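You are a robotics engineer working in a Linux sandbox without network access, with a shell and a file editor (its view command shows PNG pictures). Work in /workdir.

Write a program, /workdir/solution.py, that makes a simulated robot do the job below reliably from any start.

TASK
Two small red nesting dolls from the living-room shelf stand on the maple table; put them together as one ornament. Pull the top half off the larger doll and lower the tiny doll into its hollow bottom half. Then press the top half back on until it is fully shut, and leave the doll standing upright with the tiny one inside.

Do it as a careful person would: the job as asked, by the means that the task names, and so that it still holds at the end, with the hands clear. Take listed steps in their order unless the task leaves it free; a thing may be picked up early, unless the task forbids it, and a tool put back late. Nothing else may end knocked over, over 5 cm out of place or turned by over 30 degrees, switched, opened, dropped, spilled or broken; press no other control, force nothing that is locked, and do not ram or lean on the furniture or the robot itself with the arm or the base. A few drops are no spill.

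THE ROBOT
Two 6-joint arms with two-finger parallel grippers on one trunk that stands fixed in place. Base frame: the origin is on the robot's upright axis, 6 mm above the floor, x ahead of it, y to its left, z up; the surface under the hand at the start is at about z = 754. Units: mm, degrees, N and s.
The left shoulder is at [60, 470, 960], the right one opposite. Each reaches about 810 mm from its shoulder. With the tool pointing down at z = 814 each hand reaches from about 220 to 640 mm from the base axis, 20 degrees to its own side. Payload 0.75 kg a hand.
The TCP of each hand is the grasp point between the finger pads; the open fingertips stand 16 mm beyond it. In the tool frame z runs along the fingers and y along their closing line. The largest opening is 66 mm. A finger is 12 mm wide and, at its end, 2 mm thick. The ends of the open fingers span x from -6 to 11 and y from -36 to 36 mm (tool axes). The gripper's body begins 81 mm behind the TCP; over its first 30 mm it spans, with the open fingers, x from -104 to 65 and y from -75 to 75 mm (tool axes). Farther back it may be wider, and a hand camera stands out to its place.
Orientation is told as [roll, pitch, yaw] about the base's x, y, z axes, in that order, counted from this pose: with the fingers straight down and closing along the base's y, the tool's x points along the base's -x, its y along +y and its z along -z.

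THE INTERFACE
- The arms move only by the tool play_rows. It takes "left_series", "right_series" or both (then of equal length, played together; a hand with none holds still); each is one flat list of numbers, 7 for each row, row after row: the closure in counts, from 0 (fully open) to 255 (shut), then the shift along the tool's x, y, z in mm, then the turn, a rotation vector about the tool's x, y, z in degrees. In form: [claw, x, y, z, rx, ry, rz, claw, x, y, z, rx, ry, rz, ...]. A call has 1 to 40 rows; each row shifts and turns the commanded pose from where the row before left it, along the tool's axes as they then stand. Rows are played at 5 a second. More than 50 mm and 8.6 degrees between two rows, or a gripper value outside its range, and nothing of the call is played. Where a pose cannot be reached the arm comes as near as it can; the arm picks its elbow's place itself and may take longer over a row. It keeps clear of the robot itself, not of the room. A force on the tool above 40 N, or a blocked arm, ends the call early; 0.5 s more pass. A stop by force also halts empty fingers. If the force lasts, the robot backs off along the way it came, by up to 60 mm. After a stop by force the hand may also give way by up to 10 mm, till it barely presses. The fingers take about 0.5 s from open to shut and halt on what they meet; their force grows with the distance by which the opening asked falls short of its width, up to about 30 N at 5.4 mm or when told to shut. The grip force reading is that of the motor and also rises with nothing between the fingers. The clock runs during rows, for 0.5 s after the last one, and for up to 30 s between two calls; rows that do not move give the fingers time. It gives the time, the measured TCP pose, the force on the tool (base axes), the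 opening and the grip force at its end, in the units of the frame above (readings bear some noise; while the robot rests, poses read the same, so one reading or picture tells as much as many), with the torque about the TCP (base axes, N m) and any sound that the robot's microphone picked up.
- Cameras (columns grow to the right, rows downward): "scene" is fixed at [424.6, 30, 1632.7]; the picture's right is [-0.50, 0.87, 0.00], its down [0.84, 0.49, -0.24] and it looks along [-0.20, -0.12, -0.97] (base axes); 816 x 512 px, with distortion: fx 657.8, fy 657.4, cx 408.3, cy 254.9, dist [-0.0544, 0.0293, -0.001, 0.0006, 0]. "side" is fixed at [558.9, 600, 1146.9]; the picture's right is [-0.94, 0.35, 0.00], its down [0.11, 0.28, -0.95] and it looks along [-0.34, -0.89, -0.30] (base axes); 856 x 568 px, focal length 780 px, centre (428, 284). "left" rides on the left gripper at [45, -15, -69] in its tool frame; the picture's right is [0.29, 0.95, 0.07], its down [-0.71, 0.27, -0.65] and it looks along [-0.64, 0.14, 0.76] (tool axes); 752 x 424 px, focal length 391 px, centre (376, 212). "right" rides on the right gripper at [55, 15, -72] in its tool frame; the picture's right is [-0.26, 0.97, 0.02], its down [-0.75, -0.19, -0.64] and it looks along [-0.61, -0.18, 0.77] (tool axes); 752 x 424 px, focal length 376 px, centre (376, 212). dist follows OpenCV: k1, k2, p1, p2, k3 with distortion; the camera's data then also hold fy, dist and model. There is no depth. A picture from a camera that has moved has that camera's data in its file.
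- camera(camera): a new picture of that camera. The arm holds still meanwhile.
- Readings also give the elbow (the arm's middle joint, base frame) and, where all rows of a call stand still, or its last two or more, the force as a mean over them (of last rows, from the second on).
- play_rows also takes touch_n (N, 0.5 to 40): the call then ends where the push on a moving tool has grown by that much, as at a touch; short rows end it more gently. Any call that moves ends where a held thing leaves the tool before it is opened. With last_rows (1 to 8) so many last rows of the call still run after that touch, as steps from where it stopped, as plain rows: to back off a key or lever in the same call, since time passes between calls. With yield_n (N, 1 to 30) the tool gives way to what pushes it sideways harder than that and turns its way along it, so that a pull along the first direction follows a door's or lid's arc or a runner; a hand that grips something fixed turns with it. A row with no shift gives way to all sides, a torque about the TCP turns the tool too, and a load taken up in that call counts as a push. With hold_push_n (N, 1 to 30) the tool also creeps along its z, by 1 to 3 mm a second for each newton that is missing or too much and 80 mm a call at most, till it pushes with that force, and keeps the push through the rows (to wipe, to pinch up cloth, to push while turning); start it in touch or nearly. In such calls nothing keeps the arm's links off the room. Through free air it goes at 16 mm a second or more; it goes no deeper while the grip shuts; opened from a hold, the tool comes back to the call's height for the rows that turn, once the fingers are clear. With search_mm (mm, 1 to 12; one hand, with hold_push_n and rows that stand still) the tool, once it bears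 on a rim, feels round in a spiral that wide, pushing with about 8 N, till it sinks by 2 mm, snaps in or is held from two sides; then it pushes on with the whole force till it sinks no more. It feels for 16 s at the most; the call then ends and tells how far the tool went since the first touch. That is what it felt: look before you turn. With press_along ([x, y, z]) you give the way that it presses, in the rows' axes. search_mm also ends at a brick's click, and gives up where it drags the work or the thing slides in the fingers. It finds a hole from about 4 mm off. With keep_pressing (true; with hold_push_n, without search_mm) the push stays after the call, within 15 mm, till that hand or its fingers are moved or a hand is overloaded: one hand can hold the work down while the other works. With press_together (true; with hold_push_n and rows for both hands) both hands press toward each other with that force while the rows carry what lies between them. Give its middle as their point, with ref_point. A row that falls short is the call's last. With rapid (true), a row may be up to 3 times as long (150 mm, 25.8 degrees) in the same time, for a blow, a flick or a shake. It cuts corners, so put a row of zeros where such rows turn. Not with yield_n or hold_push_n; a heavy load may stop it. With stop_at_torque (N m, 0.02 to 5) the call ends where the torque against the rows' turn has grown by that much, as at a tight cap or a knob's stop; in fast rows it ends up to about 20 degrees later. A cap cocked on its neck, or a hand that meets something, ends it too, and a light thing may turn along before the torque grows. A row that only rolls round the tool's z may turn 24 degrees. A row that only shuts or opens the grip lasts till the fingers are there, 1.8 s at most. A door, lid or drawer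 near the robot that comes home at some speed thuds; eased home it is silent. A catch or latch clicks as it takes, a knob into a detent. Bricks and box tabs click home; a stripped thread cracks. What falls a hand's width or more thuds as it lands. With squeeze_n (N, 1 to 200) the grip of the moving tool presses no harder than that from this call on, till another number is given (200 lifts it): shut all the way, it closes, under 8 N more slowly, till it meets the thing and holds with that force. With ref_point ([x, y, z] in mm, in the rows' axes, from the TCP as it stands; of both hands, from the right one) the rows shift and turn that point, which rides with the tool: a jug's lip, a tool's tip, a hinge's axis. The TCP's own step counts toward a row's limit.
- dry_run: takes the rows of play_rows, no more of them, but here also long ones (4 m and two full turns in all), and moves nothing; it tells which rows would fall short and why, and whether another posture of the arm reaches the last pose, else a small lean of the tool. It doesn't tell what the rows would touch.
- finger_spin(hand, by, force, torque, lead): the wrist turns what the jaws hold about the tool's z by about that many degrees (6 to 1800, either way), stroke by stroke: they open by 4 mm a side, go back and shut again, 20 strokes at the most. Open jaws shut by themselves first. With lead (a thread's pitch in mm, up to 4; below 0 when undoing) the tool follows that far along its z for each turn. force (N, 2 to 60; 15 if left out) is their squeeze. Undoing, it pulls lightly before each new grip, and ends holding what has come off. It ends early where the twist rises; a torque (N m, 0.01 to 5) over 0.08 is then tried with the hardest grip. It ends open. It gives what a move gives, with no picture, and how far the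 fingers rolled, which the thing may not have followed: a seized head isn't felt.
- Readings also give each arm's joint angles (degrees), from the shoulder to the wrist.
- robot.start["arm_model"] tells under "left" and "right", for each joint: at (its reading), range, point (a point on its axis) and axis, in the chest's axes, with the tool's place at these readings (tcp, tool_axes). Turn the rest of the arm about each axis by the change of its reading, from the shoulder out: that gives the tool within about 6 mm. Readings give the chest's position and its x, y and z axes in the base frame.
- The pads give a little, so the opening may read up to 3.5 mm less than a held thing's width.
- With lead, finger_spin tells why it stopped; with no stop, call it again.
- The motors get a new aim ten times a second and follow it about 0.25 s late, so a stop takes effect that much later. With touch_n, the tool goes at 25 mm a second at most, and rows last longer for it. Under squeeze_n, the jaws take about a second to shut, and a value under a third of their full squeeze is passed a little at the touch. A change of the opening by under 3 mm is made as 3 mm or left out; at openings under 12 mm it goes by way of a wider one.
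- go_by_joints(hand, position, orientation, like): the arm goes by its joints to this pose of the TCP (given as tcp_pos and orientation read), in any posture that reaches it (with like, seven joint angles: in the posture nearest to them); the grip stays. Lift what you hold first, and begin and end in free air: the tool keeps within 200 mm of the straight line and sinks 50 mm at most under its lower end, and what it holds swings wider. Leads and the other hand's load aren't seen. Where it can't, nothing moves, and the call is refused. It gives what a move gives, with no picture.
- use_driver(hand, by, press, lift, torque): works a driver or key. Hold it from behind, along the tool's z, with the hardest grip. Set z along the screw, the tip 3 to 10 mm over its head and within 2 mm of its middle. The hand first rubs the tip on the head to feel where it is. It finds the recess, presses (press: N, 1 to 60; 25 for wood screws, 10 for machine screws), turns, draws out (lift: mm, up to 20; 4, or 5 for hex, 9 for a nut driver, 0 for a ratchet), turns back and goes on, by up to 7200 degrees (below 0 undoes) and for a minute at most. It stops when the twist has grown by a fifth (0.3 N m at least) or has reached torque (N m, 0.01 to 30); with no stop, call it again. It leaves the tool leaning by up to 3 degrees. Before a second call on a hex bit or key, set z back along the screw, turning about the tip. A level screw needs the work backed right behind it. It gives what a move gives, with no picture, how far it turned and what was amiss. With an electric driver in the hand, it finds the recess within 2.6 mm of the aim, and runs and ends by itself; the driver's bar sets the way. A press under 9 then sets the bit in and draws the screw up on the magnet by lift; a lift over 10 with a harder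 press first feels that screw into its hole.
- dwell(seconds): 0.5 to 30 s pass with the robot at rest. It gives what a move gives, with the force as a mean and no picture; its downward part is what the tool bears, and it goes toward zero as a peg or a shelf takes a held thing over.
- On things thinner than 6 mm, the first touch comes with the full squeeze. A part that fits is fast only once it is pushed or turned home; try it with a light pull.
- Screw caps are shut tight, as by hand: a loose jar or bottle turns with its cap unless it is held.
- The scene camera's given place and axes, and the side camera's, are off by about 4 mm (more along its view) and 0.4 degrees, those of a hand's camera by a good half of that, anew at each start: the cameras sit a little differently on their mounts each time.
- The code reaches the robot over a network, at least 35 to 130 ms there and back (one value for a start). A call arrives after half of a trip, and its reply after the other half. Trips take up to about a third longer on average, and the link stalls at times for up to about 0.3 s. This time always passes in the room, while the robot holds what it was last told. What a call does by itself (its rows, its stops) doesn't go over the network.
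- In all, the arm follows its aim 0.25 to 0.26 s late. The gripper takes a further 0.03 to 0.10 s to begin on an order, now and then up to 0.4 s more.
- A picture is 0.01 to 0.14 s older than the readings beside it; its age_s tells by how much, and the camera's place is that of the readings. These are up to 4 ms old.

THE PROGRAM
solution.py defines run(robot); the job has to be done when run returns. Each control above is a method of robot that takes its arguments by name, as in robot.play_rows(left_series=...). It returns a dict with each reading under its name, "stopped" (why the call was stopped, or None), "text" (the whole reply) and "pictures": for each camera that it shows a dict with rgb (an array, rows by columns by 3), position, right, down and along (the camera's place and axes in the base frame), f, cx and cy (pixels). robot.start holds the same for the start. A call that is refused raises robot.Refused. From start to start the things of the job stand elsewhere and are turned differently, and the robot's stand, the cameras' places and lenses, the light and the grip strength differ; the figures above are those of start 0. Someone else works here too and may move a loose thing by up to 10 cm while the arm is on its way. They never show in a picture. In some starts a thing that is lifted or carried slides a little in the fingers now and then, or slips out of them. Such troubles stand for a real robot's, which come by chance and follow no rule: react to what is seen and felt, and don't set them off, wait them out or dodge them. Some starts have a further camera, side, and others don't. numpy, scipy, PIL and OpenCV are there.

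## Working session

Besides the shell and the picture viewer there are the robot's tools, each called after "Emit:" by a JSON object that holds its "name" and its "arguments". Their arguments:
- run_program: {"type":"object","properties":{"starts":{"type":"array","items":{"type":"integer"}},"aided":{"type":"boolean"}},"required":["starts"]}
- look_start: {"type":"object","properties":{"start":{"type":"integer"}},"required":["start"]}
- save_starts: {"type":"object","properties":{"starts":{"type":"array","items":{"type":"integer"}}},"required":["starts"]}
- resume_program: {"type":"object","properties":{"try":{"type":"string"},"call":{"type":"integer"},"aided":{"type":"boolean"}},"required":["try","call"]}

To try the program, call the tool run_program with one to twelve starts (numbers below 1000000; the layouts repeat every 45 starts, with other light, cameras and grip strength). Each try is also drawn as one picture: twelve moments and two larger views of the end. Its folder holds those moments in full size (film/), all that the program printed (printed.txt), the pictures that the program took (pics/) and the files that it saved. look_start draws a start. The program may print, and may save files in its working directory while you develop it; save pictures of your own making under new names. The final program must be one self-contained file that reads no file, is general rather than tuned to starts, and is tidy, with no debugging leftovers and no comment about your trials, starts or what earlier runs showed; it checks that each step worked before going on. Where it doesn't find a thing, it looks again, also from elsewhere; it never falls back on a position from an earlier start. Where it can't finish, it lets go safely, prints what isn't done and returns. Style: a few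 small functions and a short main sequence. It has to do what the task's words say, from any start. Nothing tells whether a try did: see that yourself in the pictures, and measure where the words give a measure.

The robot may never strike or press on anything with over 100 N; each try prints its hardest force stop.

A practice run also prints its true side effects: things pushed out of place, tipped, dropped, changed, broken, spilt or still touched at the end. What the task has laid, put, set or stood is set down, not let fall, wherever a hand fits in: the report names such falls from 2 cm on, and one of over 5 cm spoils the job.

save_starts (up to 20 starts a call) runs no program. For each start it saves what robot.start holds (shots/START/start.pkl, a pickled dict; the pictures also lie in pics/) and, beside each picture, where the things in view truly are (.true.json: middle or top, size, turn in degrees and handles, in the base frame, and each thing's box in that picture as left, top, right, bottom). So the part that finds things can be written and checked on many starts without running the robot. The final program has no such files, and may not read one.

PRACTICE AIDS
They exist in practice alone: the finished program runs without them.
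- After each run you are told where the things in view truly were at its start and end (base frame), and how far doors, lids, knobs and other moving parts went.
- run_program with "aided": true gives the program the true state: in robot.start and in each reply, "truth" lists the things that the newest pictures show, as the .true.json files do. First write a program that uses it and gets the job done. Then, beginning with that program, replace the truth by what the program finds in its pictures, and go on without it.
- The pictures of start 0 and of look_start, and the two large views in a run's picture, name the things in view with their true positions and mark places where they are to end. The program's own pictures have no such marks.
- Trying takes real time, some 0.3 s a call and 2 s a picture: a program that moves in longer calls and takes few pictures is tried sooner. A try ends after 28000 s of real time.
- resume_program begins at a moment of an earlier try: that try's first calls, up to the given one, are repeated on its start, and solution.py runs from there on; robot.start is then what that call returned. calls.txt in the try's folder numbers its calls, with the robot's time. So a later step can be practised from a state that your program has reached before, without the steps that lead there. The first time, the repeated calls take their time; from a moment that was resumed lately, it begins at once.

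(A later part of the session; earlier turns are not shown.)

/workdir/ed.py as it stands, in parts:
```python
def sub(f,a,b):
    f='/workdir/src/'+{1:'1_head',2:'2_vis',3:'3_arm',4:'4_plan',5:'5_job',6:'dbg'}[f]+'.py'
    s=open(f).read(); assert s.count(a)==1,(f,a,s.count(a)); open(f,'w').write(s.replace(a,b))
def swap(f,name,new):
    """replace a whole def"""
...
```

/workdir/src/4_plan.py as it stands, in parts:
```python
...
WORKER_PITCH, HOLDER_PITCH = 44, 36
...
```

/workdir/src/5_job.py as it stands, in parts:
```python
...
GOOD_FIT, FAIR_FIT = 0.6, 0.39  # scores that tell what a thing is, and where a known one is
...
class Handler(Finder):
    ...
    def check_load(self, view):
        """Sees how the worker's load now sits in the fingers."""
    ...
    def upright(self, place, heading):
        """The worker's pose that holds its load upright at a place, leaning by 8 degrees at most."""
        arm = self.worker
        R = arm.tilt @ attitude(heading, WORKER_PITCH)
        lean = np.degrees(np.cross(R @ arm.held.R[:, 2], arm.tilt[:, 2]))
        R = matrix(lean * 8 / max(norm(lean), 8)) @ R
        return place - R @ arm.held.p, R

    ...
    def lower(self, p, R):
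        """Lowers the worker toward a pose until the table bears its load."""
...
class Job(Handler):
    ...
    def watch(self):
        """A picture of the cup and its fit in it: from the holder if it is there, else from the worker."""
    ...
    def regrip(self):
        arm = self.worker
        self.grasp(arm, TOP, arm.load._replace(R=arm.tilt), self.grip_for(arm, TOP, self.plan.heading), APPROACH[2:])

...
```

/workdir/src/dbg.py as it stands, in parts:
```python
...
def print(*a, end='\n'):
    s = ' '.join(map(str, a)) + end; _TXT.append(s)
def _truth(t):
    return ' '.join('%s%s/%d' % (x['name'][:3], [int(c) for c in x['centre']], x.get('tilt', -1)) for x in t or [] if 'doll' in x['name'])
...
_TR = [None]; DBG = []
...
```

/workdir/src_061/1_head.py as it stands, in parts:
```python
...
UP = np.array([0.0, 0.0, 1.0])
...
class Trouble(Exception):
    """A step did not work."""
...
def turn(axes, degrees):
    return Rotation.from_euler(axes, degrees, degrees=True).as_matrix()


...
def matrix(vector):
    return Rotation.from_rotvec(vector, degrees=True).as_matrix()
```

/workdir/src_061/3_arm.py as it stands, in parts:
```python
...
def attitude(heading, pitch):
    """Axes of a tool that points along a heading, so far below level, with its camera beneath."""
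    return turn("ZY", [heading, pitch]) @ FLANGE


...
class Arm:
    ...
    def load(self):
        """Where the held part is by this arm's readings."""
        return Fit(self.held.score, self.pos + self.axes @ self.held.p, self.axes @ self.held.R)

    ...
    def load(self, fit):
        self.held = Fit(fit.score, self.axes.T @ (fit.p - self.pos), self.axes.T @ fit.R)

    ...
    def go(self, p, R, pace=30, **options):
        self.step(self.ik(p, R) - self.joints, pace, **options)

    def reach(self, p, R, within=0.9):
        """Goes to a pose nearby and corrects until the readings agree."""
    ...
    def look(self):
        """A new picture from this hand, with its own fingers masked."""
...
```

```bash
cd /workdir && cat src/5_job.py
```

```text
# ---------------------------------------------------------------- finding

USUAL_SIZE, USUAL_TABLE = 55.0, 760.0  # first guesses only; both are then measured
GOOD_FIT, FAIR_FIT = 0.6, 0.39  # scores that tell what a thing is, and where a known one is
# Poses high at an arm's own side (x, y and heading for the right one), its camera on the table.
LOOKOUTS = [(300, -280, 45), (420, -380, 90), (330, -520, -30)]


def rise(arm):
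    arm.go(np.r_[arm.pos[:2], max(arm.pos[2], USUAL_TABLE + 130)], arm.axes)


def stand_by(arm, lookout=LOOKOUTS[0]):
    x, y, heading = lookout
    rise(arm)
    arm.go(np.array([x, y * arm.side, USUAL_TABLE + 230]), attitude(heading * arm.side, 90), 40)


def face(arm, place, heading):
    """Brings the open hand near a place, so that its camera shows it."""
    if strain(arm, place, heading, WORKER_PITCH) > 100:
        raise Trouble(f"the {arm.name} hand cannot reach {place.round()}")
    R = attitude(heading, 66)
    arm.open()
    arm.go(place + arm.bias + turn("z", heading) @ (-80, 0, 80) - R @ TIP, R)


class Finder:
    """Keeps track of the dolls' size and of where their parts are."""

    def __init__(self, robot):
        self.link = Link(robot, self.listen)
        self.holder, self.worker = self.arms = [Arm(self.link, "left"), Arm(self.link, "right")]
        self.size, self.sized = USUAL_SIZE, False  # the larger doll's height
        self.parts = {DOLL, TINY}  # what there is apart from each other
        self.places, self.misses = {}, []  # where parts were last seen, and sought in vain
        self.joined = True  # whether the top is fast on the cup

    def listen(self, sounds):
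        """The halves part with a pop and go home with a snap, though either may go unheard."""
        if "pop" in sounds or "snap" in sounds:
            self.joined = sounds.rfind("snap") > sounds.rfind("pop")

    def scene(self):
        view = View(self.link.picture("scene"))
        for arm in self.arms:
            arm.obstacles = np.unique(np.r_[arm.obstacles, view.books(USUAL_TABLE + 40)], axis=0)
        return view

    def views(self):
        """Pictures of the table: from the scene camera, then also from the free hands elsewhere."""
        yield self.scene()
        for lookout, arm in product(LOOKOUTS, self.arms):
            if not arm.part:
                stand_by(arm, lookout)
                yield self.scene()
                yield arm.look()

    def unlikeness(self, part, place, diameter, within):
        """How badly a red spot suits a part, by its size and by where the part was before."""
        odd_size = ((diameter / (0.45 * part.scale * self.size) - 1) / 0.15) ** 2
        moved = norm(place - self.places.get(part, place))
        missed = sum(what is part and norm(place - where) < 20 for what, where in self.misses)
        remote = moved > within or min(norm(place - arm.shoulder) for arm in self.arms) > 800
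        on_book = crowding(disc(place, 0), self.worker.obstacles) / 4
        return min(odd_size, 3) + np.sqrt(moved / 20) + 2 * missed + on_book + 9 * remote

    def survey(self, view, within=130):
        """Notes the places of the loose parts that a picture shows, and returns these parts."""
        parts = list(self.parts - {CUP} - {arm.part for arm in self.arms})
        spots = [(head - 30 * UP, diameter) for head, diameter in view.heads(USUAL_TABLE + 30)
                 if CUP not in self.parts or norm((head - self.places[CUP]) * FLAT) > 20]
        costs = np.full((len(parts), len(spots) + 2), 9.0)
        for (i, part), (rank, spot) in product(enumerate(parts), enumerate(spots)):
            costs[i, rank] = self.unlikeness(part, *spot, within) + rank / 2
        found = {part: spots[k][0] for part, k in zip(parts, linear_sum_assignment(costs)[1]) if k < len(spots)}
        print("   survey", *[np.r_[p[:2], d].round().astype(int) for p, d in spots], *["%s %s" % (k.name[:3], v[:2].astype(int)) for k, v in found.items()])  # DEBUG
        self.places.update(found)
        return set(found)

    def find(self, *parts):
        missing = set(parts)
        for count, view in enumerate(self.views()):
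            missing -= self.survey(view, min(130 + 90 * count, 400))
            if not missing:
                return
        self.misses.clear()
        raise Trouble(f"the {missing.pop().name} is nowhere to be seen")

    def see(self, arm, part, guess, doubt):
        """Finds a part with a hand's camera, searching more widely if need be."""
        view = arm.look()
        fit = view.fit(part, self.size, guess.p, guess.R, doubt)
        if fit.score < 0.5:
            fit = best([fit, view.fit(part, self.size, guess.p, guess.R, 2 * doubt)])
        if fit.score < FAIR_FIT or norm((fit.p - guess.p) * FLAT) > doubt + 15:
            raise Trouble(f"the {arm.name} camera does not show the {part.name} where it should be")
        return fit

    def look_at(self, arm, part, place, heading):
        """Sees from close by how a part stands or lies at a place."""
        guess, rise = place + arm.bias, 40 * part.scale
        face(arm, place, heading)
        if part is self.worker.part:
            return self.see(arm, part, Fit(0, guess, arm.tilt), 40)
        view = arm.look()
        fits = [view.fit(part, self.size, guess, arm.tilt, 45, rise)]
        if fits[0].score < 0.75:
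            for bearing in range(0, 360, 30):
                R = arm.tilt @ turn("ZY", [bearing, part.lying])
                length = (part.high - part.low - 0.2) * R[:, 2] * FLAT
                p = guess + part.scale * self.size * (0.3 * UP - length)
                fits.append(view.fit(part, self.size, p, R, 40, rise))
        fit = best([fits[0]._replace(score=fits[0].score + 0.05)] + fits[1:])
        if fit.score < GOOD_FIT:
            self.misses.append((part, place))
            raise Trouble(f"the {part.name} is not where it was")
        if stands(fit.R) and norm((fit.p - guess) * FLAT) > 40:
            self.places[part], arm.bias = np.r_[fit.p[:2], USUAL_TABLE], arm.bias * UP
            raise Trouble(f"the {part.name} has been moved")
        return fit


# ---------------------------------------------------------------- taking and setting down

# A point of the tool is put so high on a part's axis; R is the tool's axes in the part's.
Grip = namedtuple("Grip", "point height R")
# The stages of closing in: the hand's offset (tool axes) and lean, its tolerance, the fit's doubt.
APPROACH = [((12, 0, -45), 13, 4, 20), ((-2, 0, -4), 0, 2, 10)] + 3 * [((0, 0, 0), 0, 0.9, 5)]
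SQUEEZE = {DOLL: 200, TOP: 200, CUP: 200, TINY: 18}


def grip_pose(fit, grip, offset=(0, 0, 0), lean=0):
    R = fit.R @ grip.R @ turn("y", lean)
    return raised(fit, grip.height).p + R @ np.subtract(offset, grip.point), R


class Handler(Finder):
    """Takes parts, carries them and stands them on the table."""

    above_seam = 2.5  # where the worker grips the larger doll

    def close_in(self, arm, part, fit, grip, stages):
        """Brings the open fingers round a part, looking anew at each stage, and shuts them lightly."""
        cramped = arm is self.worker and norm(self.holder.pos - fit.p) < 45  # by the holder's fingers
        arm.open(BELLY * part.scale * self.size + (7 if cramped else 17))
        for offset, lean, within, doubt in stages:
            arm.reach(*grip_pose(fit, grip, offset, lean), within)
            fit = self.see(arm, part, fit, doubt)
            if norm(grip_pose(fit, grip)[0] - arm.pos) < 1.3:
                break
        arm.shut(8)
        return fit

    def measure(self, arm, fit, R):
        """Gauges the larger doll's belly between the fingers' pads, since a picture has no scale."""
        for _ in range(3):
            fit = self.close_in(arm, DOLL, fit, Grip((4, 0, 10), 0.33 * self.size, R), APPROACH[2 * self.sized:3])
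            change = (arm.width + PAD_GIVE) / BELLY - self.size
            print("   caliper", arm.name, arm.width, "H %.1f" % (self.size + change))  # DEBUG
            if abs(change) > 10:
                break
            self.size, self.sized = self.size + change, True
            arm.open(BELLY * self.size + 17)
            fit = self.see(arm, DOLL, fit, 15)
            if abs(change) < 1.4:
                return fit
        self.size, self.sized = USUAL_SIZE, False
        raise Trouble("the fingers have missed the larger doll")

    def grasp(self, arm, part, fit, grip, stages):
        fit = self.close_in(arm, part, fit, grip, stages)
        print('   light', part.name, '%.1f' % (arm.width + PAD_GIVE - BELLY * part.scale * self.size))  # DEBUG
        if not -3 < arm.width + PAD_GIVE - BELLY * part.scale * self.size < 4.5:
            raise Trouble(f"the {arm.name} hand has no good hold of the {part.name}")
        arm.shut(SQUEEZE[part])
        arm.part, arm.load = part, fit

    def grip_for(self, arm, part, heading):
        """The grip on a standing part: the holder's below the seam, the worker's above it."""
        if arm is self.holder:
            return Grip(TIP - (0, 0, 0.7), 0.3 * self.size - 10.3, attitude(heading, HOLDER_PITCH))
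        heights = {DOLL: SEAM * self.size + self.above_seam - 1.5 * self.plan.alone, TOP: 3.5, TINY: 0.47 * TINY.scale * self.size}
        return Grip(TIP + (1, 0, -1), heights[part], attitude(heading, WORKER_PITCH))

    def take(self, arm, part, place, heading):
        fit, stages = self.look_at(arm, part, place, heading), APPROACH
        self.require_standing(arm, part, fit)
        arm.failures.append((place, heading))
        if not self.sized:
            fit, stages = self.measure(arm, fit, attitude(heading, WORKER_PITCH)), APPROACH[2:]
        self.grasp(arm, part, fit, self.grip_for(arm, part, heading), stages)
        arm.bias, arm.tilt = arm.load.p - place, arm.load.R
        arm.failures.pop()

    def check_load(self, view):
        """Sees how the worker's load now sits in the fingers."""
        arm = self.worker
        fit = view.fit(arm.part, self.size, arm.load.p, arm.load.R, 8)
        if fit.score < 0.48:
            leans = [matrix(lean) @ arm.load.R for lean in around(np.zeros(3), 45, [9])]
            fit = best(view.fit(arm.part, self.size, arm.load.p, R, 8) for R in leans)
            if fit.score < GOOD_FIT:
                raise Trouble(f"the {arm.part.name} has slid in the {arm.name} hand")
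        arm.load = fit
        print("      . held", arm.held.p, np.degrees(np.cross(UP, attitude(0, WORKER_PITCH) @ arm.held.R[:, 2]))[:2], arm.width)  # DEBUG
        return fit

    def upright(self, place, heading):
        """The worker's pose that holds its load upright at a place, leaning by 8 degrees at most."""
        arm = self.worker
        R = arm.tilt @ attitude(heading, WORKER_PITCH)
        lean = np.degrees(np.cross(R @ arm.held.R[:, 2], arm.tilt[:, 2]))
        R = matrix(lean * 8 / max(norm(lean), 8)) @ R
        return place - R @ arm.held.p, R

    def carry(self, place, heading, lift):
        """Lifts the worker's load and brings it over a place as this arm reads it."""
        arm = self.worker
        arm.reach(arm.pos + (place[2] + lift - arm.load.p[2]) * UP, arm.axes, 4)
        arm.go(*self.upright(place + lift * UP, heading), 20)

    def lower(self, p, R):
        """Lowers the worker toward a pose until the table bears its load."""
        arm = self.worker
        arm.reach(p + 10 * UP, R, 3)
        for depth in range(-2, 17, 3):
            arm.go(p - depth * UP, R, 3, free=False)
            if arm.pos[2] > p[2] - depth + 2.5:
                return arm.bear(0)
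        raise Trouble(f"there is no table under the {arm.part.name}")

    def set_down(self, place, heading):
        """Carries the worker's load to a place and stands it there."""
        arm = self.worker
        self.carry(place + arm.bias, heading, 58 if arm.part is DOLL else 48)
        with suppress(Trouble):
            self.check_load(arm.look())
        self.lower(*self.upright(place + arm.bias, heading))
        self.places[arm.part], arm.bias = place, arm.load.p - place

    def others(self, *parts):
        """Discs for all parts but these."""
        return np.vstack([NOTHING] + [disc(self.places[part], 17 * part.scale) for part in self.parts - set(parts)])

    def require_standing(self, arm, part, fit):
        """Where a part lies, begins to stand it up and has the step start over."""
        if stands(fit.R):
            return
        fit = fit._replace(p=fit.p - arm.bias)
        if self.holder.part and norm(self.holder.pos - fit.p) < 300:
            self.holder.let_go()
        free = [arm for arm in self.arms if not arm.part]
        for arm in free:
            stand_by(arm)
        self.stand_up(free, part, fit)
        raise Trouble(f"the {part.name} had fallen over")

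    def stand_up(self, arms, part, fit):
        """Grips a lying part from its head's side and stands it up. Where no arm gets round to that
        side, turns it on the table so that one does."""
        height, bearing = 7 if part is TOP else 0.38 * part.scale * self.size, azimuth(fit.R)
        place, things = np.r_[raised(fit, height).p[:2], USUAL_TABLE], self.others(part)
        _, arm, swing, pitch = plan_lying(arms, place, bearing, things)
        print("   lying %.1f" % _, arm.name, swing, pitch, "azimuth", bearing)  # DEBUG
        self.worker, self.holder, view = arm, self.arms[arm is self.arms[0]], self.scene()
        grip = Grip((4, 0, 9), height, turn("y", -part.lying) @ attitude(swing, pitch))
        fit = Fit(0, fit.p + arm.bias, arm.tilt @ turn("ZY", [bearing, part.lying]))
        p, R = grip_pose(fit, grip, (25, 0, -110))
        arm.go(p + 70 * UP, R)
        self.grasp(arm, part, fit, grip, [((25, 0, -110), 0, 6, 40), ((12, 0, -45), 0, 4, 20)] + APPROACH[1:])
        rest, lay = arm.pos, arm.axes
        arm.reach(rest + 45 * UP, lay, 4)
        spots = [(view.clutter(spot) + norm(spot - place) / 100, spot) for spot in around(place, 45, [70])]
        if swing == 0 and pitch > 110:
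            _, spot = cheapest((cost + easiest_heading(arm, spot, things)[0], spot) for cost, spot in spots)
            self.set_down(spot, easiest_heading(arm, spot, things)[1])
        else:
            options = []
            for (cost, spot), by in product(spots, range(-150, 151, 20)):
                pose = rest + spot - place, turn("z", by) @ lay
                later = plan_lying(arms, spot, bearing + by, things)[0]
                options.append((cost + strain_at(arm, *pose) + abs(by) / 100 + later, *pose))
            _, p, R = cheapest(options)
            arm.go(p + 45 * UP, R, 15)
            self.lower(p, R)
        arm.let_go()


# ---------------------------------------------------------------- the job

class Job(Handler):
    """The steps of the job. Each can be begun again after trouble."""

    def __init__(self, robot):
        super().__init__(robot)
        self.plan = self.home = self.home_heading = self.top_heading = None
        self.cup = None  # the bottom half as the worker sees it
< truncated lines 299-348 >
...ing)
            holder.part = CUP
            with suppress(Trouble):
                holder.load = self.see(holder, DOLL, holder.load, 5)
        worker.part, worker.load = TOP, raised(worker.load, SEAM * self.size)
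        with suppress(Trouble):
            self.check_load(worker.look())
        self.cup = raised(worker.load, -SEAM * self.size)._replace(R=worker.tilt)

    def fetch(self, part, liked):
        """Has the worker take a part. If that is awkward, the holder first leaves the cup."""
        self.find(part)
        place = self.places[part]
        plan = plan_in_turn(self.arms, self.places[CUP], place, self.others(CUP, part))
        if self.holder.part and self.heading_for(part, place)[0] > plan.cost + 2:
            self.holder.let_go()
        if not self.holder.part:
            for arm in self.arms:
                stand_by(arm)
            self.adopt(plan)
        self.take(self.worker, part, place, self.heading_for(part, place, liked)[1])
        if not self.holder.part:
            self.cup = Fit(0, plan.place + self.worker.bias, self.worker.tilt)
            if not plan.alone:
                self.carry(self.cup.p - turn("z", plan.heading) @ (70, 0, 0), plan.heading, 48)
                self.take(self.holder, CUP, plan.place, plan.holder_heading)

    def watch(self):
        """A picture of the cup and its fit in it: from the holder if it is there, else from the worker."""
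        arm, cup, doubt = (self.holder, self.holder.load, 8) if self.holder.part else (self.worker, self.cup, 20)
        view = arm.look()
        fit = view.refine(CUP, self.size, cup.p, cup.R)
        if fit.score < GOOD_FIT:
            fit = view.fit(CUP, self.size, cup.p, cup.R, doubt)
        return view, best([cup._replace(score=FAIR_FIT), fit])

    def tiny_in_cup(self):
        view, cup = self.watch()
        return view.shows_head(raised(cup, SEAM * self.size + 7).p)

    def sightings(self, doubt):
        """For each hand's camera that shows them: its view, the worker's load and the cup."""
        part, near = self.worker.part, self.worker.look()
        load = self.check_load(near)
        near.hide(outline(near.eye, part, self.size, load.p, load.R)[0])
        cup = near.fit(CUP, self.size, self.cup.p, self.cup.R, doubt)
        sightings = [(near, load, cup)]
        if self.holder.part:
            far, far_cup = self.watch()
            if far_cup.score > GOOD_FIT:
                self.holder.load = far_cup
            across, gap = far_cup.R @ self.cup.R.T, load.p - (cup if cup.score > FAIR_FIT else self.cup).p
            sightings.append((far, far.fit(part, self.size, far_cup.p + across @ gap, across @ load.R, 5), far_cup))
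        for _, a, b in (sightings * 2)[:2]: DBG.append(" ".join(map(str, (b.R.T @ (a.p - raised(b, SEAM * self.size).p), rotvec(b.R.T @ a.R)[:2].round().astype(int), "%.2f %.2f" % (a.score, b.score)))))  # DEBUG
        sightings = [(view, *fits) for view, *fits in sightings if all(fit.score > FAIR_FIT for fit in fits)]
        if not sightings:
            raise Trouble(f"neither hand sees the {part.name} at the bottom half")
        return sightings

    def offset(self, doubt=10):
        """How far the base of the worker's load is from the middle of the cup's seam.

        Each camera counts mostly across its line of sight; the last estimate fills in the rest."""
        seam, sightings = SEAM * self.size, self.sightings(doubt)
        weights = LEVEL * (2.2 / doubt) ** 2
        total = weights @ self.cup.R.T @ (self.worker.load.p - raised(self.cup, seam).p)
        for view, load, cup in sightings:
            sight = cup.R.T @ unit(load.p - view.eye)
            weight = LEVEL - 0.98 * np.outer(sight, sight)
            weights += weight
            total += weight @ cup.R.T @ (load.p - raised(cup, seam).p)
        offset = np.linalg.solve(weights, total)
        print("    H", DBG[-1], "W", DBG[-2], "=", offset, _truth(_TR[0]))  # DEBUG
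        self.cup = raised(self.cup._replace(p=self.worker.load.p - self.cup.R @ offset), -seam)
        return offset

    def over_cup(self, height):
        return self.upright(raised(self.cup, SEAM * self.size + height).p, self.plan.heading)

    def bring(self, height):
        """Carries the worker's load to the cup and then over it, so far above the seam."""
        arm = self.worker
        before, arm.tilt = turn("z", self.plan.holder_heading) @ (48, 0, 0), self.cup.R
        self.carry(self.cup.p + before, self.plan.heading, SEAM * self.size + 20)
        arm.reach(arm.pos + max(height - self.offset(25)[2], 0) * UP, arm.axes, 3)
        arm.reach(*self.over_cup(height), 2)

    def hover(self, height, within):
        """Centres the worker's load over the cup, its base so far above the seam."""
        for attempt in range(10):
            if norm((self.offset() - height * UP) * [1, 1, 0.5]) < within + attempt / 12:
                return
            self.worker.reach(*self.over_cup(height), 0.7 * within)
        raise Trouble(f"the {self.worker.part.name} could not be centred over the bottom half")

    def pull(self):
        """Draws the halves apart, harder and harder, until they are seen to part or the grip slides."""
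        arm = self.worker
        seat, R, width = arm.pos, arm.axes, arm.width
        for force in range(0, 30, 4):
            self.holder.bear(force / 2)
            arm.go(seat + 12 * UP, R, 4, push=-force, free=False)
            if force:
                self.holder.bear(0)
            if self.offset()[2] > 4:
                self.joined = False
                return
            if self.joined and arm.width < width - 1.8:
                break
        arm.bear(0)
        raise Trouble("the top did not come off")

    def pry(self):
        """With one hand: rocks the doll on its rim, harder and harder, and lifts the loosened top off."""
        arm, heading, seam = self.worker, self.plan.heading, self.worker.load.p
        tip = matrix(12 * turn("z", heading)[:, 0])
        for force in range(12, 23, 2):
            p, R = self.upright(seam, heading)
            p, R = seam + tip @ (p - seam), tip @ R
            arm.go(p, R, 3, push=force, free=False)
            arm.go(p + 4 * UP, R, 3, free=False)
            print("   pried", force, self.joined, "%.1f" % arm.tip_height, np.degrees(np.cross(UP, attitude(0, WORKER_PITCH) @ arm.held.R[:, 2]))[:2].astype(int))  # DEBUG
            if not self.joined:
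                break
            self.check_load(arm.look())
            tip = tip.T if ALT[0] else tip
        arm.reach(*self.upright(seam + 14 * UP, heading), 2)
        cup = self.watch()[1]
        print("   pried cup %.2f" % cup.score, (cup.p - self.cup.p).astype(int), _truth(_TR[0]))  # DEBUG
        if cup.score <= FAIR_FIT or (cup.p - self.cup.p)[2] > 7:
            self.lower(*self.upright(seam, heading))
            raise Trouble("the top did not come off")
        self.joined = False

    def regrip(self):
        arm = self.worker
        self.grasp(arm, TOP, arm.load._replace(R=arm.tilt), self.grip_for(arm, TOP, self.plan.heading), APPROACH[2:])

    def press(self, least):
        """Presses the top down, harder and harder, until it snaps, or from the least force on
        until it looks shut or proves to sit on the lip. Tells how far off it ended."""
        arm, miss = self.worker, np.zeros(3)
        for force in range(0, 26, 5):
            arm.bear(force)
            if not self.joined:
                miss = self.offset()
            if self.joined or force >= least and not 0.7 < miss[2] < LIP * self.size - 0.5:
                break
        arm.bear(0)
        if not self.joined and arm.tip_height < 1.5:
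            self.regrip()
        return miss

    def top_on_cup(self):
        return norm(self.worker.load.p - raised(self.cup, SEAM * self.size).p) < 5

    def holds_fast(self):
        """Lifts the top a little. Tells whether the cup comes with it."""
        seat, R, cup = self.worker.pos, self.worker.axes, self.watch()[1]
        self.worker.reach(seat + 9 * UP, R, 1.5)
        lifted = (self.watch()[1].p - cup.p)[2]
        print("   lifted %.1f" % lifted, _truth(_TR[0]))  # DEBUG
        if lifted > 5.5:
            self.lower(seat, R)
        return lifted > 5.5

    def open_doll(self):
        self.hold_halves()
        if self.plan.alone:
            self.pry()
        else:
            self.pull()
        self.note_halves(apart=True)
        self.top_heading = self.put_aside()
        self.worker.let_go()

    def sink(self):
        """Lowers the tiny doll as far into the cup as the fingers allow. Tells whether it went in."""
        arm = self.worker
        room = arm.tip_height - LIP * self.size - 3
        arm.reach(*self.over_cup(0), 1.5)
        p, R = self.over_cup(-room)
        arm.go(p, R, 3, free=False)
        print("   sink room %.1f short %.1f" % (room, arm.pos[2] - p[2]))  # DEBUG
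        self.holder.look()  # DEBUG
        return arm.pos[2] - p[2] < room - 3

    def nest_tiny(self):
        self.fetch(TINY, self.plan.heading)
        self.bring(18)
        for _ in range(4):
            self.hover(8, 1.5)
            if self.sink():
                self.places[TINY] = self.plan.place
                self.worker.let_go(7)  # any wider, its fingers would meet the holder's
                self.nested = self.tiny_in_cup()
                break
            self.worker.reach(*self.over_cup(12), 2)
        if not self.nested:
            raise Trouble("the tiny doll is not in the bottom half")
        self.note_halves(apart=True)

    def close_doll(self):
        if TOP in self.parts:
            self.fetch(TOP, self.top_heading)
            self.bring(24)
            self.hover(21, 2.5)
            self.hover(9, 2.5)
        else:
            self.hold_halves()
        if self.holder.part:  # the holder only watches, or its fingers would take the worker's push
            self.holder.open(BELLY * self.size + 15)
        descent = -4.5 * UP
        for least_force in range(15, 26):
            if self.joined or self.top_on_cup() and self.holds_fast():
                self.joined = True
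                return self.note_halves(apart=False)
            self.hover(LIP * self.size + 2.5, 0.8)
            self.worker.nudge(descent, free=False)
            descent[:2] = np.clip(descent[:2] - 0.4 * self.press(least_force)[:2], -1.5, 1.5)
        raise Trouble("the top does not go on")

    def take_over(self):
        """The holder lets go of the shut doll; with the top, the worker now has all of it."""
        if self.holder.part:
            self.holder.open(BELLY * self.size + 15)
        if self.worker.part is TOP:
            self.worker.part, self.worker.load = DOLL, raised(self.worker.load, -SEAM * self.size)
            self.worker.bear(0)
        if self.holder.part:
            self.holder.let_go()

    def carry_home(self):
        stand_by(self.holder)
        self.set_down(self.home, self.heading_for(DOLL, self.home, self.home_heading)[1])

    def leave_standing(self):
        """Leaves the shut doll where it stood, sees that it is upright and clears the hands."""
        arm = self.worker
        self.take_over()
        if not arm.part:
            self.find(DOLL)
        place = self.places[DOLL]
        if norm(place - self.home) > 25:
            if not arm.part:
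                self.take(arm, DOLL, place, self.heading_for(DOLL, place)[1])
            self.carry_home()
        arm.let_go()
        heading = self.heading_for(DOLL, self.places[DOLL], arm.heading)[1]
        self.require_standing(arm, DOLL, self.look_at(arm, DOLL, self.places[DOLL], heading))
        for arm in self.arms:
            stand_by(arm)
        if not self.joined:
            raise Trouble("the top has come loose again")

    def free_worker(self):
        """Sets down the worker's load, if it has not been lost, and clears the free hands."""
        arm = self.worker
        if not self.holder.part:
            self.holder.let_go()
            stand_by(self.holder)
        if arm.part is TINY or arm.part is TOP and not self.top_on_cup():
            self.note_halves(apart=True)
            self.put_aside()
        elif arm.part is DOLL and (arm.load.p - arm.bias)[2] > USUAL_TABLE + 8:
            self.carry_home()
        arm.look()  # DEBUG
        arm.let_go()
        stand_by(arm)

    def take_stock(self, afresh):
        """Sees what is on or in the cup. The holder keeps it only where that helps."""
        part = CUP if CUP in self.parts else DOLL
        place = self.places[part]
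        if not self.holder.part:
            face(self.worker, place, self.heading_for(part, place)[1])
            self.cup = Fit(0, place + self.worker.bias, self.worker.tilt)
        view, cup = self.watch()
        covered = view.fit(TOP, self.size, raised(cup, SEAM * self.size).p, cup.R, 5).score > 0.5
        if not covered and norm((self.places[TINY] - place) * FLAT) < 25:
            self.nested = self.nested or self.tiny_in_cup()
        self.note_halves(apart=not covered)
        if not self.holder.part:
            stand_by(self.worker)
        elif afresh or covered or cup.score <= FAIR_FIT:
            self.holder.let_go()
            stand_by(self.holder)
        else:
            self.holder.shut(SQUEEZE[CUP])

    def recover(self, afresh):
        """After trouble: frees the worker and finds out how far the job has got."""
        for arm in self.arms:
            arm.practice[:] = 0
            if arm.part and arm.width < 8:
                self.places[arm.part] = np.r_[(arm.load.p - arm.bias)[:2], USUAL_TABLE]
                arm.part = None
        if self.joined:
            self.note_halves(apart=False)
            self.take_over()
        try:
            self.free_worker()
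        except Trouble:
            if self.holder.part:  # it may be in the worker's way
                self.holder.let_go()
            raise
        if not self.joined:
            self.take_stock(afresh)


def run(robot):
    job = Job(robot)
    for attempt in range(10):
        try:
            if attempt:
                job.recover(afresh=attempt % 3 == 0)
            if DOLL in job.parts and not job.nested:
                job.open_doll()
            if not job.nested:
                job.nest_tiny()
            if not job.joined:
                job.close_doll()
            job.leave_standing()
            print("Done: the doll stands shut, with the tiny one inside.")
            return
        except Exception as trouble:
            print(f"Trouble: {trouble}")
            if not isinstance(trouble, Trouble): print("BUG", _tb.format_exc())  # DEBUG
    for _ in range(3):
        with suppress(Exception):
            job.recover(afresh=True)
            break
    print("Not done:", "the tiny doll is not inside the larger one." if not job.nested else
          "the top is not shut." if not job.joined else "the doll was not seen standing in its place.")
```

```bash
cd /workdir && sed -n 295,352p src/5_job.py; cat x_alone.py; cat mk.sh; cat src/dbg.py; cat ed.py; cat P; cat L
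```

```text
    def __init__(self, robot):
        super().__init__(robot)
        self.plan = self.home = self.home_heading = self.top_heading = None
        self.cup = None  # the bottom half as the worker sees it
        self.nested = False

    def note_halves(self, apart):
        if DOLL in self.parts:
            self.places[TOP] = self.places[CUP] = self.places.get(DOLL)
        else:
            self.places[DOLL] = self.places[CUP]
        self.parts = ({TOP, CUP} if apart else {DOLL}) | (set() if self.nested else {TINY})

    def heading_for(self, part, place, liked=None):
        other_hand = holder_hand(self.plan) if self.holder.part else NOTHING
        return easiest_heading(self.worker, place, self.others(part), other_hand, liked)

    def adopt(self, plan):
        self.plan, self.worker, self.holder = plan, plan.worker, plan.holder

    def put_aside(self):
        """Stands the worker's load on a free spot that is out of both hands' ways."""
        part, plan, view = self.worker.part, self.plan, self.scene()
        self.survey(view)
        ways = [footprint(plan.place, plan.heading, HAND_AT_SEAM)]
        for other in self.parts - {part, CUP}:
            heading = self.heading_for(other, self.places[other], plan.heading)[1]
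            ways += [footprint(self.places[other], heading, HAND_AT_TABLE), disc(self.places[other], 30)]
        options = []
        for spot in around(self.home, 30, (60, 90)):
            cost, heading = self.heading_for(part, spot, plan.heading)
            cost += crowding(disc(spot, 17), np.vstack(ways)) + view.clutter(spot) + norm(spot - self.home) / 100
            options.append((cost, heading, spot))
        _, heading, spot = cheapest(options)
        self.set_down(spot, heading)
        return heading

    def hold_halves(self):
        """Has the worker grip the top where it sits on the cup, and the holder the cup."""
        self.find(*self.parts)
        place, was_joined = self.places[DOLL], self.joined
        self.adopt(make_plan(self.arms, place, None if self.nested else self.places[TINY]))
        plan, worker, holder = self.plan, self.worker, self.holder
        heading = plan.heading if plan.place is place else self.heading_for(DOLL, place)[1]
        self.take(worker, DOLL, place, heading)
        if self.home is None:
            self.home, self.home_heading = place, heading
        if was_joined and not self.joined:
            self.above_seam += 1.5
            raise Trouble("the fingers have gripped the seam")
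        if plan.place is not place:
            self.set_down(plan.place, plan.heading)
        if not plan.alone:
            self.take(holder, DOLL, plan.place, plan.holder_heading)
            holder.part = CUP
            with suppress(Trouble):
                holder.load = self.see(holder, DOLL, holder.load, 5)
        worker.part, worker.load = TOP, raised(worker.load, SEAM * self.size)
ALT = [False]
def run(robot):
    job = Job(robot); n = 0; bad = 0
    while n + bad < 5:
        try:
            job.nested = False; job.note_halves(apart=TOP in job.parts) if job.places else None
            if DOLL in job.parts: ALT[0] = not ALT[0]; print('   pried', 'ALT' if ALT[0] else 'SAME'); job.open_doll()
            job.close_doll(); job.leave_standing(); n += 1; print('OK')
        except Trouble as t:
            print('T:', str(t)[4:24]); bad += 1
            with suppress(Trouble): job.recover(afresh=False)
#!/bin/bash
# mk.sh: development build; mk.sh final: the tidy file alone
cd /workdir
if [ "$1" = final ]; then cat src/[1-5]_*.py | grep -v '# DEBUG' > solution.py; else cat src/[1-5]_*.py $1 src/dbg.py > solution.py; fi
python3 -m py_compile solution.py && wc -l solution.py


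# ======== development logging only
import pickle as _pk, traceback as _tb
np.set_printoptions(precision=1, suppress=True, linewidth=200, floatmode='fixed')
_LOG = []; _print = print; _TXT = []
def print(*a, end='\n'):
    s = ' '.join(map(str, a)) + end; _TXT.append(s)
def _truth(t):
    return ' '.join('%s%s/%d' % (x['name'][:3], [int(c) for c in x['centre']], x.get('tilt', -1)) for x in t or [] if 'doll' in x['name'])
def _wrap(cls, name, fn):
    old = getattr(cls, name); setattr(cls, name, lambda s, *a, **k: fn(old, s, *a, **k))
def _play(old, s, poses, **k):
    try: old(s, poses, **k)
    finally:
        r = s.reading
        print('      .', s.name[0], r['time_s'], s.pos, 'lead', s.ik(*s.aim, s.joints) - s.joints, 'w', s.width, 'F', np.array(r[s.name + '_force']).round().astype(int))
def _call(old, s, c, **k):
    r = old(s, c, **k)
    if r.get('heard'): print('  HEARD', r['heard'], r['time_s'])
    return r
_wrap(Link, 'call', _call)
def _view(old, s, picture, shift=0):
    old(s, picture, shift); s.log = dict(pic=picture, shift=shift, hide=[], fits=[], n=len(_LOG), truth=_TR[0]); _LOG.append(s.log)
    print('      . pic', s.log['n'], _truth(_TR[0]))
def _hide(old, s, c): s.log['hide'].append(c); old(s, c)
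def _fit(old, s, part, size, p, R, doubt, *a):
    f = old(s, part, size, p, R, doubt, *a); s.log['fits'].append((tuple(part), size, p, R, doubt, tuple(f)))
    print('      . fit', part.name, '%.2f' % f.score, f.p, 'moved', f.p - p, 'tilt', rotvec(f.R)[:2], 'H %.1f' % size); return f
def _stage(name):
    def fn(old, s, *a, **k):
        print(' >', name, *[x.name if hasattr(x, 'name') else np.round(x, 1) for x in a if not isinstance(x, (Fit, list))]); r = old(s, *a, **k)
        if name == 'take': print('   took H %.1f w %.1f' % (s.size, a[0].width), 'bias', a[0].bias)
        return r
    return fn
_TR = [None]; DBG = []
_mp = make_plan
def make_plan(*a):
    p = _mp(*a); print(' plan %.1f' % p.cost, p.worker.name, p.place, p.heading, p.holder_heading); return p
_wrap(Arm, 'play', _play); _wrap(View, '__init__', _view); _wrap(View, 'hide', _hide); _wrap(View, 'fit', _fit)
for _n in 'take pry pull set_down hover carry finish press seat find right recover bring stand_up'.split():
    if hasattr(Job, _n): _wrap(Job, _n, _stage(_n))
class _Robot:
    def __init__(s, r): s._r = r
    def __getattr__(s, k): return getattr(s._r, k)
    def camera(s, **k):
        r = s._r.camera(**k); _TR[0] = r.get('truth'); return r
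_run = run
def run(robot):
    try: _run(_Robot(robot))
    except Exception: print(_tb.format_exc())
    T = ''.join(_TXT); open('log.txt', 'w').write(T); _pk.dump(_LOG, open('log.pkl', 'wb'))
    _print('\n'.join(l for l in T.split('\n') if l and (l[0] != ' ' or l.startswith('  HEARD') or l.startswith('  File'))).replace('  HEARD ', '').replace('; the commanded pose is now the measured one', '').replace('\n', '; ')[-420:])
def sub(f,a,b):
    f='/workdir/src/'+{1:'1_head',2:'2_vis',3:'3_arm',4:'4_plan',5:'5_job',6:'dbg'}[f]+'.py'
    s=open(f).read(); assert s.count(a)==1,(f,a,s.count(a)); open(f,'w').write(s.replace(a,b))
def swap(f,name,new):
    """replace a whole def"""
    import re
    f='/workdir/src/'+{1:'1_head',2:'2_vis',3:'3_arm',4:'4_plan',5:'5_job',6:'dbg'}[f]+'.py'
    L=open(f).read().split('\n'); I=[i for i,l in enumerate(L) if re.match(r' *def %s\(' % name,l)]; assert len(I)==1,(name,I)
    i=I[0]; ind=len(L[i])-len(L[i].lstrip()); j=i+1
    while j<len(L) and (not L[j].strip() or len(L[j])-len(L[j].lstrip())>ind): j+=1
    while not L[j-1].strip(): j-=1
    L[i:j+(not new)]=new.strip('\n').split('\n') if new else []; open(f,'w').write('\n'.join(L))
#!/bin/bash
for f in runs/0$1_start*/log.txt; do echo "== ${f:5:12}"; grep -E 'pried|^T:|^OK|> press|lifted' $f | sed 's/ sma\[[^/]*\/[0-9]*//; s/ top\[.*//; s/pried//; s/> press/p/; s/  */ /g; s/\[ /[/g; s/, /,/g; s/True/-/; s/False/POP/' | tr '\n' ';' | sed 's/OK;/OK\n/g'; echo; done
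#!/bin/bash
# L run.start [from-pattern] : short log
r=${1%.*}; s=${1#*.}; f=/workdir/runs/$(printf %03d $r)_start$s/log.txt
if [ -n "$2" ]; then sed -n "/$2/,\$p" $f; else cat $f; fi | if [ -n "$3" ]; then head -$3 | sed 's/lead \[[^]]*\]//'; else grep -v '^      \.'; fi | sed 's/  */ /g; s/\[ /[/g; s/, /,/g' | cut -c1-190
```

```bash
cd /workdir && ./P 69 | head -150
```

```text
== 069_start123
 ALT;T: fingers have gripped; SAME; 12 POP 2.4 [0 1]; cup 0.84 [0 0 0] sec[573,-669,778]/0; p 15;OK
 ALT; 12 - 2.7 [0 1]; 14 - 1.8 [-3 2]; 16 - -1.7 [8 2]; 18 POP -9.7 [0 2]; cup 0.39 [0 0 0] sec[571,-670,806]/8;T: e is no table under ;T: her hand sees the to;T: top half is nowhere ;
== 069_start21/
 ALT; 12 - 2.5 [0 1]; 14 POP 2.0 [-2 2]; cup 0.78 [-1 3 0] sec[521,-718,777]/0; p 15;OK
 SAME; 12 POP 1.1 [0 1]; cup 0.72 [0 -2 16] sec[519,-718,793]/6;T: top did not come off; ALT; 12 - 1.8 [-1 2]; 14 POP -1.0 [-6 2]; cup 0.50 [-5 0 18] sec[517,-720,791]/15;T: top did not come off; SAME; 12 - 1.7 [-1 0]; 14 - 1.3 [-1 1]; 16 - 0.8 [-2 4]; 18 - -1.5 [-8 5]; 20 - -3.8 [-8 7]; 22 - -8.2 [-5 9];T: top half has slid in; ALT; 12 - 2.1 [0 1]; 14 POP 1.7 [-1 2]; cup 0.72 [0 3 0] sec[511,-726,777]/0; p 15;OK

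== 069_start33/
 ALT; 12 - 2.5 [0 0]; 14 - 2.0 [0 1]; 16 POP -1.3 [9 5]; cup 0.76 [-2 0 19] sec[576,-676,797]/6;T: top did not come off; SAME; 12 - 1.2 [0 0]; 14 - 1.2 [0 0]; 16 POP 1.3 [0 0]; cup 0.85 [2 4 -1] sec[577,-677,778]/0; p 15;OK
 ALT; 12 - 1.2 [0 1]; 14 POP 0.6 [0 0]; cup 0.85 [-1 -7 0] sec[574,-683,778]/0; p 15; p 16;OK
 SAME; 12 - 0.5 [0 1]; 14 - -2.0 [-9 1]; 16 - -2.5 [-9 1]; 18 - -4.2 [-8 2]; 20 - -7.8 [-5 1];T: top half has slid in; ALT;T: larger doll is nowhe;
== 069_start66/
 ALT;T: fingers have gripped; SAME; 12 - 2.6 [-1 1]; 14 - 1.9 [-2 0]; 16 - 1.8 [-2 1]; 18 - 1.8 [-2 3]; 20 POP 1.3 [-2 7]; cup 0.78 [-5 8 -1] sec[517,-711,777]/0; p 15; lifted -0.4 sec[516,-708,777]/0; p 16;OK
 ALT;T: fingers have gripped; SAME; 12 POP 3.0 [0 0]; cup 0.76 [0 0 0] sec[516,-704,777]/0; p 15;OK
 ALT; 12 - 3.4 [-1 1]; 14 POP 2.7 [-2 3]; cup 0.82 [0 4 -1] sec[513,-696,777]/0; p 15;OK
```

```bash
cd /workdir && ./L 69.33 'has slid' 70 | cut -c1-200 | tail -50
```

```text
 . fit larger doll 0.28 [573.8 -679.1 827.0] moved [10.6 -1.5 9.0] tilt [-4.6 9.9] H 59.4
 . fit larger doll 0.27 [576.6 -679.3 826.0] moved [13.4 -1.6 8.0] tilt [-5.5 8.1] H 59.4
 . fit larger doll 0.17 [556.5 -684.7 825.6] moved [-6.7 -7.0 7.6] tilt [-7.9 -0.1] H 59.4
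 . fit larger doll 0.26 [576.2 -680.0 825.6] moved [13.1 -2.3 7.6] tilt [-5.0 -6.2] H 59.4
 . fit larger doll 0.37 [567.4 -679.7 830.2] moved [4.2 -2.0 12.2] tilt [-1.4 -9.3] H 59.4
 . fit larger doll 0.19 [561.9 -672.9 826.1] moved [-1.3 4.8 8.1] tilt [6.9 -6.6] H 59.4
 . r 466.1 [557.3 -677.9 803.5] w 31.4 F [1 -2 5]
 . r 467.1 [558.2 -680.9 807.2] w 31.4 F [2 0 -2]
 . r 468.7 [557.9 -679.7 797.8] w 31.4 F [-3 0 5]
 . r 469.8 [556.5 -679.2 794.2] w 31.4 F [-1 -1 4]
 . r 470.8 [557.5 -679.5 791.0] w 31.4 F [-8 4 7]
 . r 471.7 [557.4 -679.5 788.2] w 31.4 F [-10 5 7]
 . r 472.7 [556.7 -679.5 785.5] w 31.4 F [-5 4 5]
 . r 473.7 [557.6 -680.4 783.4] w 31.4 F [-11 5 6]
 . r 475.1 [557.7 -680.5 780.1] w 31.4 F [-9 6 6]
 pried ALT
 > find larger doll tiny doll
 . pic 87 sec[574,-674,778]/2 sma[570,-616,782]/0 top[573,-674,806]/2
 survey [568 -613 19] [573 -677 28] tin [568 -612]
 . l 476.2 [300.2 280.9 992.8] w 66.1 F [5 -2 4]
 . l 477.4 [300.6 279.6 984.8] w 66.1 F [-5 5 -1]
 . pic 88 sec[574,-674,778]/2 sma[570,-616,782]/0 top[573,-674,806]/2
 survey [568 -613 18] [573 -677 28] tin [568 -612]
 . pic 89 sec[574,-674,778]/2 sma[570,-616,782]/0 top[573,-674,806]/2
 survey
 . l 478.6 [299.9 279.1 984.8] w 66.1 F [4 -3 4]
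 . l 482.2 [418.1 378.0 981.6] w 66.1 F [-14 3 -4]
 . pic 90 sec[574,-674,778]/2 sma[570,-616,782]/0 top[573,-674,806]/2
 survey [568 -613 18] [573 -677 28] tin [568 -613]
 . pic 91 sec[574,-674,778]/2 sma[570,-616,782]/0 top[573,-674,806]/2
 survey
 . l 483.4 [418.1 377.9 981.6] w 66.1 F [-1 2 2]
 . l 488.0 [329.5 520.9 988.5] w 66.1 F [14 2 4]
 . pic 92 sec[574,-674,778]/2 sma[570,-616,782]/0 top[573,-674,806]/2
 survey [568 -613 18] [573 -677 28] tin [568 -612]
 . pic 93 sec[574,-674,778]/2 sma[570,-616,782]/0 top[573,-674,806]/2
 survey
T: larger doll is nowhe
 > recover
 . l 489.2 [329.4 520.9 988.5] w 66.1 F [13 2 3]
 . l 491.6 [328.1 523.7 1021.1] w 66.1 F [1 0 -9]
 . l 493.4 [327.5 527.9 1071.2] w 66.1 F [0 -2 -9]
 . l 494.4 [326.6 529.8 1071.2] w 66.1 F [-10 -3 -8]
 . l 497.6 [296.7 280.1 987.1] w 66.1 F [-9 9 -6]
 . pic 94 sec[574,-674,778]/2 sma[570,-616,782]/0 top[573,-674,806]/2
 . r 498.7 [557.8 -680.6 780.1] w 45.4 F [-9 7 7]
 . r 501.1 [539.7 -684.4 809.0] w 45.4 F [13 -7 -9]
 . r 502.9 [522.5 -688.2 852.0] w 45.4 F [13 -8 -9]
 . r 504.5 [523.2 -686.2 889.1] w 45.4 F [2 -1 -10]
 . r 510.5 [291.9 -282.6 977.2] w 45.4 F [-10 -8 -5]
```

```bash
cd /workdir && ./L 69.33 'has slid' 22 | cut -c1-200; echo; ./L 69.123 | tail -40
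```

```text
T: top half has slid in
 > recover
 . r 449.2 [559.9 -693.3 803.4] w 31.4 F [1 1 -2]
 . l 450.2 [301.0 279.0 992.5] w 66.1 F [9 -9 3]
 . l 452.6 [301.1 279.1 1028.4] w 66.1 F [-1 0 -10]
 . l 454.4 [300.5 279.3 1080.6] w 66.1 F [-2 1 -9]
 . l 455.4 [300.4 279.4 1080.3] w 66.1 F [-6 5 -5]
 . l 457.1 [300.8 280.2 985.6] w 66.1 F [1 -3 7]
 . l 458.1 [300.7 280.7 985.3] w 66.1 F [1 0 0]
 . l 459.1 [299.7 280.7 992.7] w 66.1 F [11 -8 4]
 > set_down [571.4 -674.9 760.0] 5
 > carry [562.4 -678.6 759.9] 5 58
 . r 461.2 [560.9 -694.9 856.2] w 31.4 F [12 -10 -9]
 . r 462.8 [558.3 -679.4 854.4] w 31.4 F [13 -11 -8]
 . pic 86 sec[573,-672,851]/1 sma[570,-616,782]/0 top[572,-672,878]/1
 . fit larger doll 0.21 [567.1 -680.2 827.4] moved [4.0 -2.5 9.4] tilt [0.6 0.5] H 59.4
 . fit larger doll 0.21 [567.1 -680.2 827.4] moved [4.0 -2.5 9.4] tilt [0.6 0.5] H 59.4
 . fit larger doll 0.25 [557.7 -675.2 832.0] moved [-5.5 2.5 14.0] tilt [4.4 2.6] H 59.4
 . fit larger doll 0.24 [556.4 -674.9 831.3] moved [-6.8 2.8 13.3] tilt [6.0 7.7] H 59.4
 . fit larger doll 0.28 [573.8 -679.1 827.0] moved [10.6 -1.5 9.0] tilt [-4.6 9.9] H 59.4
 . fit larger doll 0.27 [576.6 -679.3 826.0] moved [13.4 -1.6 8.0] tilt [-5.5 8.1] H 59.4
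 . fit larger doll 0.17 [556.5 -684.7 825.6] moved [-6.7 -7.0 7.6] tilt [-7.9 -0.1] H 59.4

 > take right larger doll [568.4 -670.1 760.0] 5
 light larger doll -0.8
 took H 59.1 w 31.5 bias [-7.6 -5.1 0.2]
 > pry
 pried 12 True 2.7 [0 1]
 pried 14 True 1.8 [-3 2]
 pried 16 True -1.7 [8 2]
 HEARD pop 225.7
 pried 18 False -9.7 [0 2]
 pried cup 0.39 [0 0 0] sec[571,-670,806]/8 sma[570,-616,782]/0 top[570,-673,835]/8
T: e is no table under 
 > recover
 survey [567 -615 17] tin [566 -614]
 > set_down [614.9 -751.5 760.0] 5
 > carry [607.2 -756.6 760.2] 5 48
 > find top half
 survey [567 -615 17] [617 -753 27] tin [566 -614] top [617 -753]
 > take right top half [617.4 -753.0 760.0] 5
 light top half -1.2
 took H 59.1 w 31.5 bias [-6.0 -4.3 29.8]
 > bring 24
 > carry [514.6 -678.6 789.8] 5 46.6
T: her hand sees the to
 > recover
 survey [567 -615 17] [522 -679 26] tin [566 -614]
 > set_down [569.9 -733.6 760.0] 10
 > carry [563.8 -737.9 789.8] 10 48
 > find top half
 survey [566 -615 17] [571 -731 25] tin [566 -614]
 survey [566 -615 17] [571 -731 25] tin [566 -614]
 survey
 survey [566 -615 17] [571 -731 25] tin [566 -614]
 survey
 survey [566 -615 17] [571 -731 25] tin [566 -614]
 survey
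T: top half is nowhere 
 > recover
 survey [566 -615 17] [571 -731 25] tin [566 -614]
 > set_down [614.9 -751.5 760.0] 5
 > carry [608.8 -755.9 789.8] 5 48
```

```bash
cd /workdir && cat > e.py <<'EOF'
from ed import *
swap(5,'pry','''
    def pry(self):
        """With one hand: rocks the doll on its rim, harder and harder, and lifts the loosened top off."""
        arm, heading, seam = self.worker, self.plan.heading, self.worker.load.p
        tip = matrix(12 * turn("z", heading)[:, 0])
        for force in np.linspace(12, 22, 8):
            if not self.joined:
                break
            p, R = self.upright(seam, heading)
            p, R, tip = seam + tip @ (p - seam), tip @ R, tip.T
            arm.go(p, R, 3, push=force, free=False)
            arm.go(p + 4 * UP, R, 3, free=False)
            self.check_load(arm.look())
            print("   pried", int(force), self.joined, "%.1f" % arm.tip_height, np.degrees(np.cross(UP, attitude(0, WORKER_PITCH) @ arm.held.R[:, 2]))[:2].astype(int))  # DEBUG
            if arm.tip_height < 1.3:  # the fingers have crept down to the seam
                self.lower(*self.upright(seam, heading))
                self.regrip()
        arm.reach(*self.upright(seam + 14 * UP, heading), 2)
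        cup = self.watch()[1]
        print("   pried cup %.2f" % cup.score, (cup.p - self.cup.p).astype(int), _truth(_TR[0]))  # DEBUG
        if cup.score <= FAIR_FIT or (cup.p - self.cup.p)[2] > 7:
            self.lower(*self.upright(seam, heading))
            raise Trouble("the top did not come off")
        self.joined = False
''')
sub(5,"self.above_seam - 1.5 * self.plan.alone","self.above_seam")
EOF
python3 e.py; sed -i "s/ALT\[0\] = not ALT\[0\]; print('   pried', 'ALT' if ALT\[0\] else 'SAME'); //" x_alone.py; ./mk.sh x_alone.py
```

```text
1383 solution.py
```

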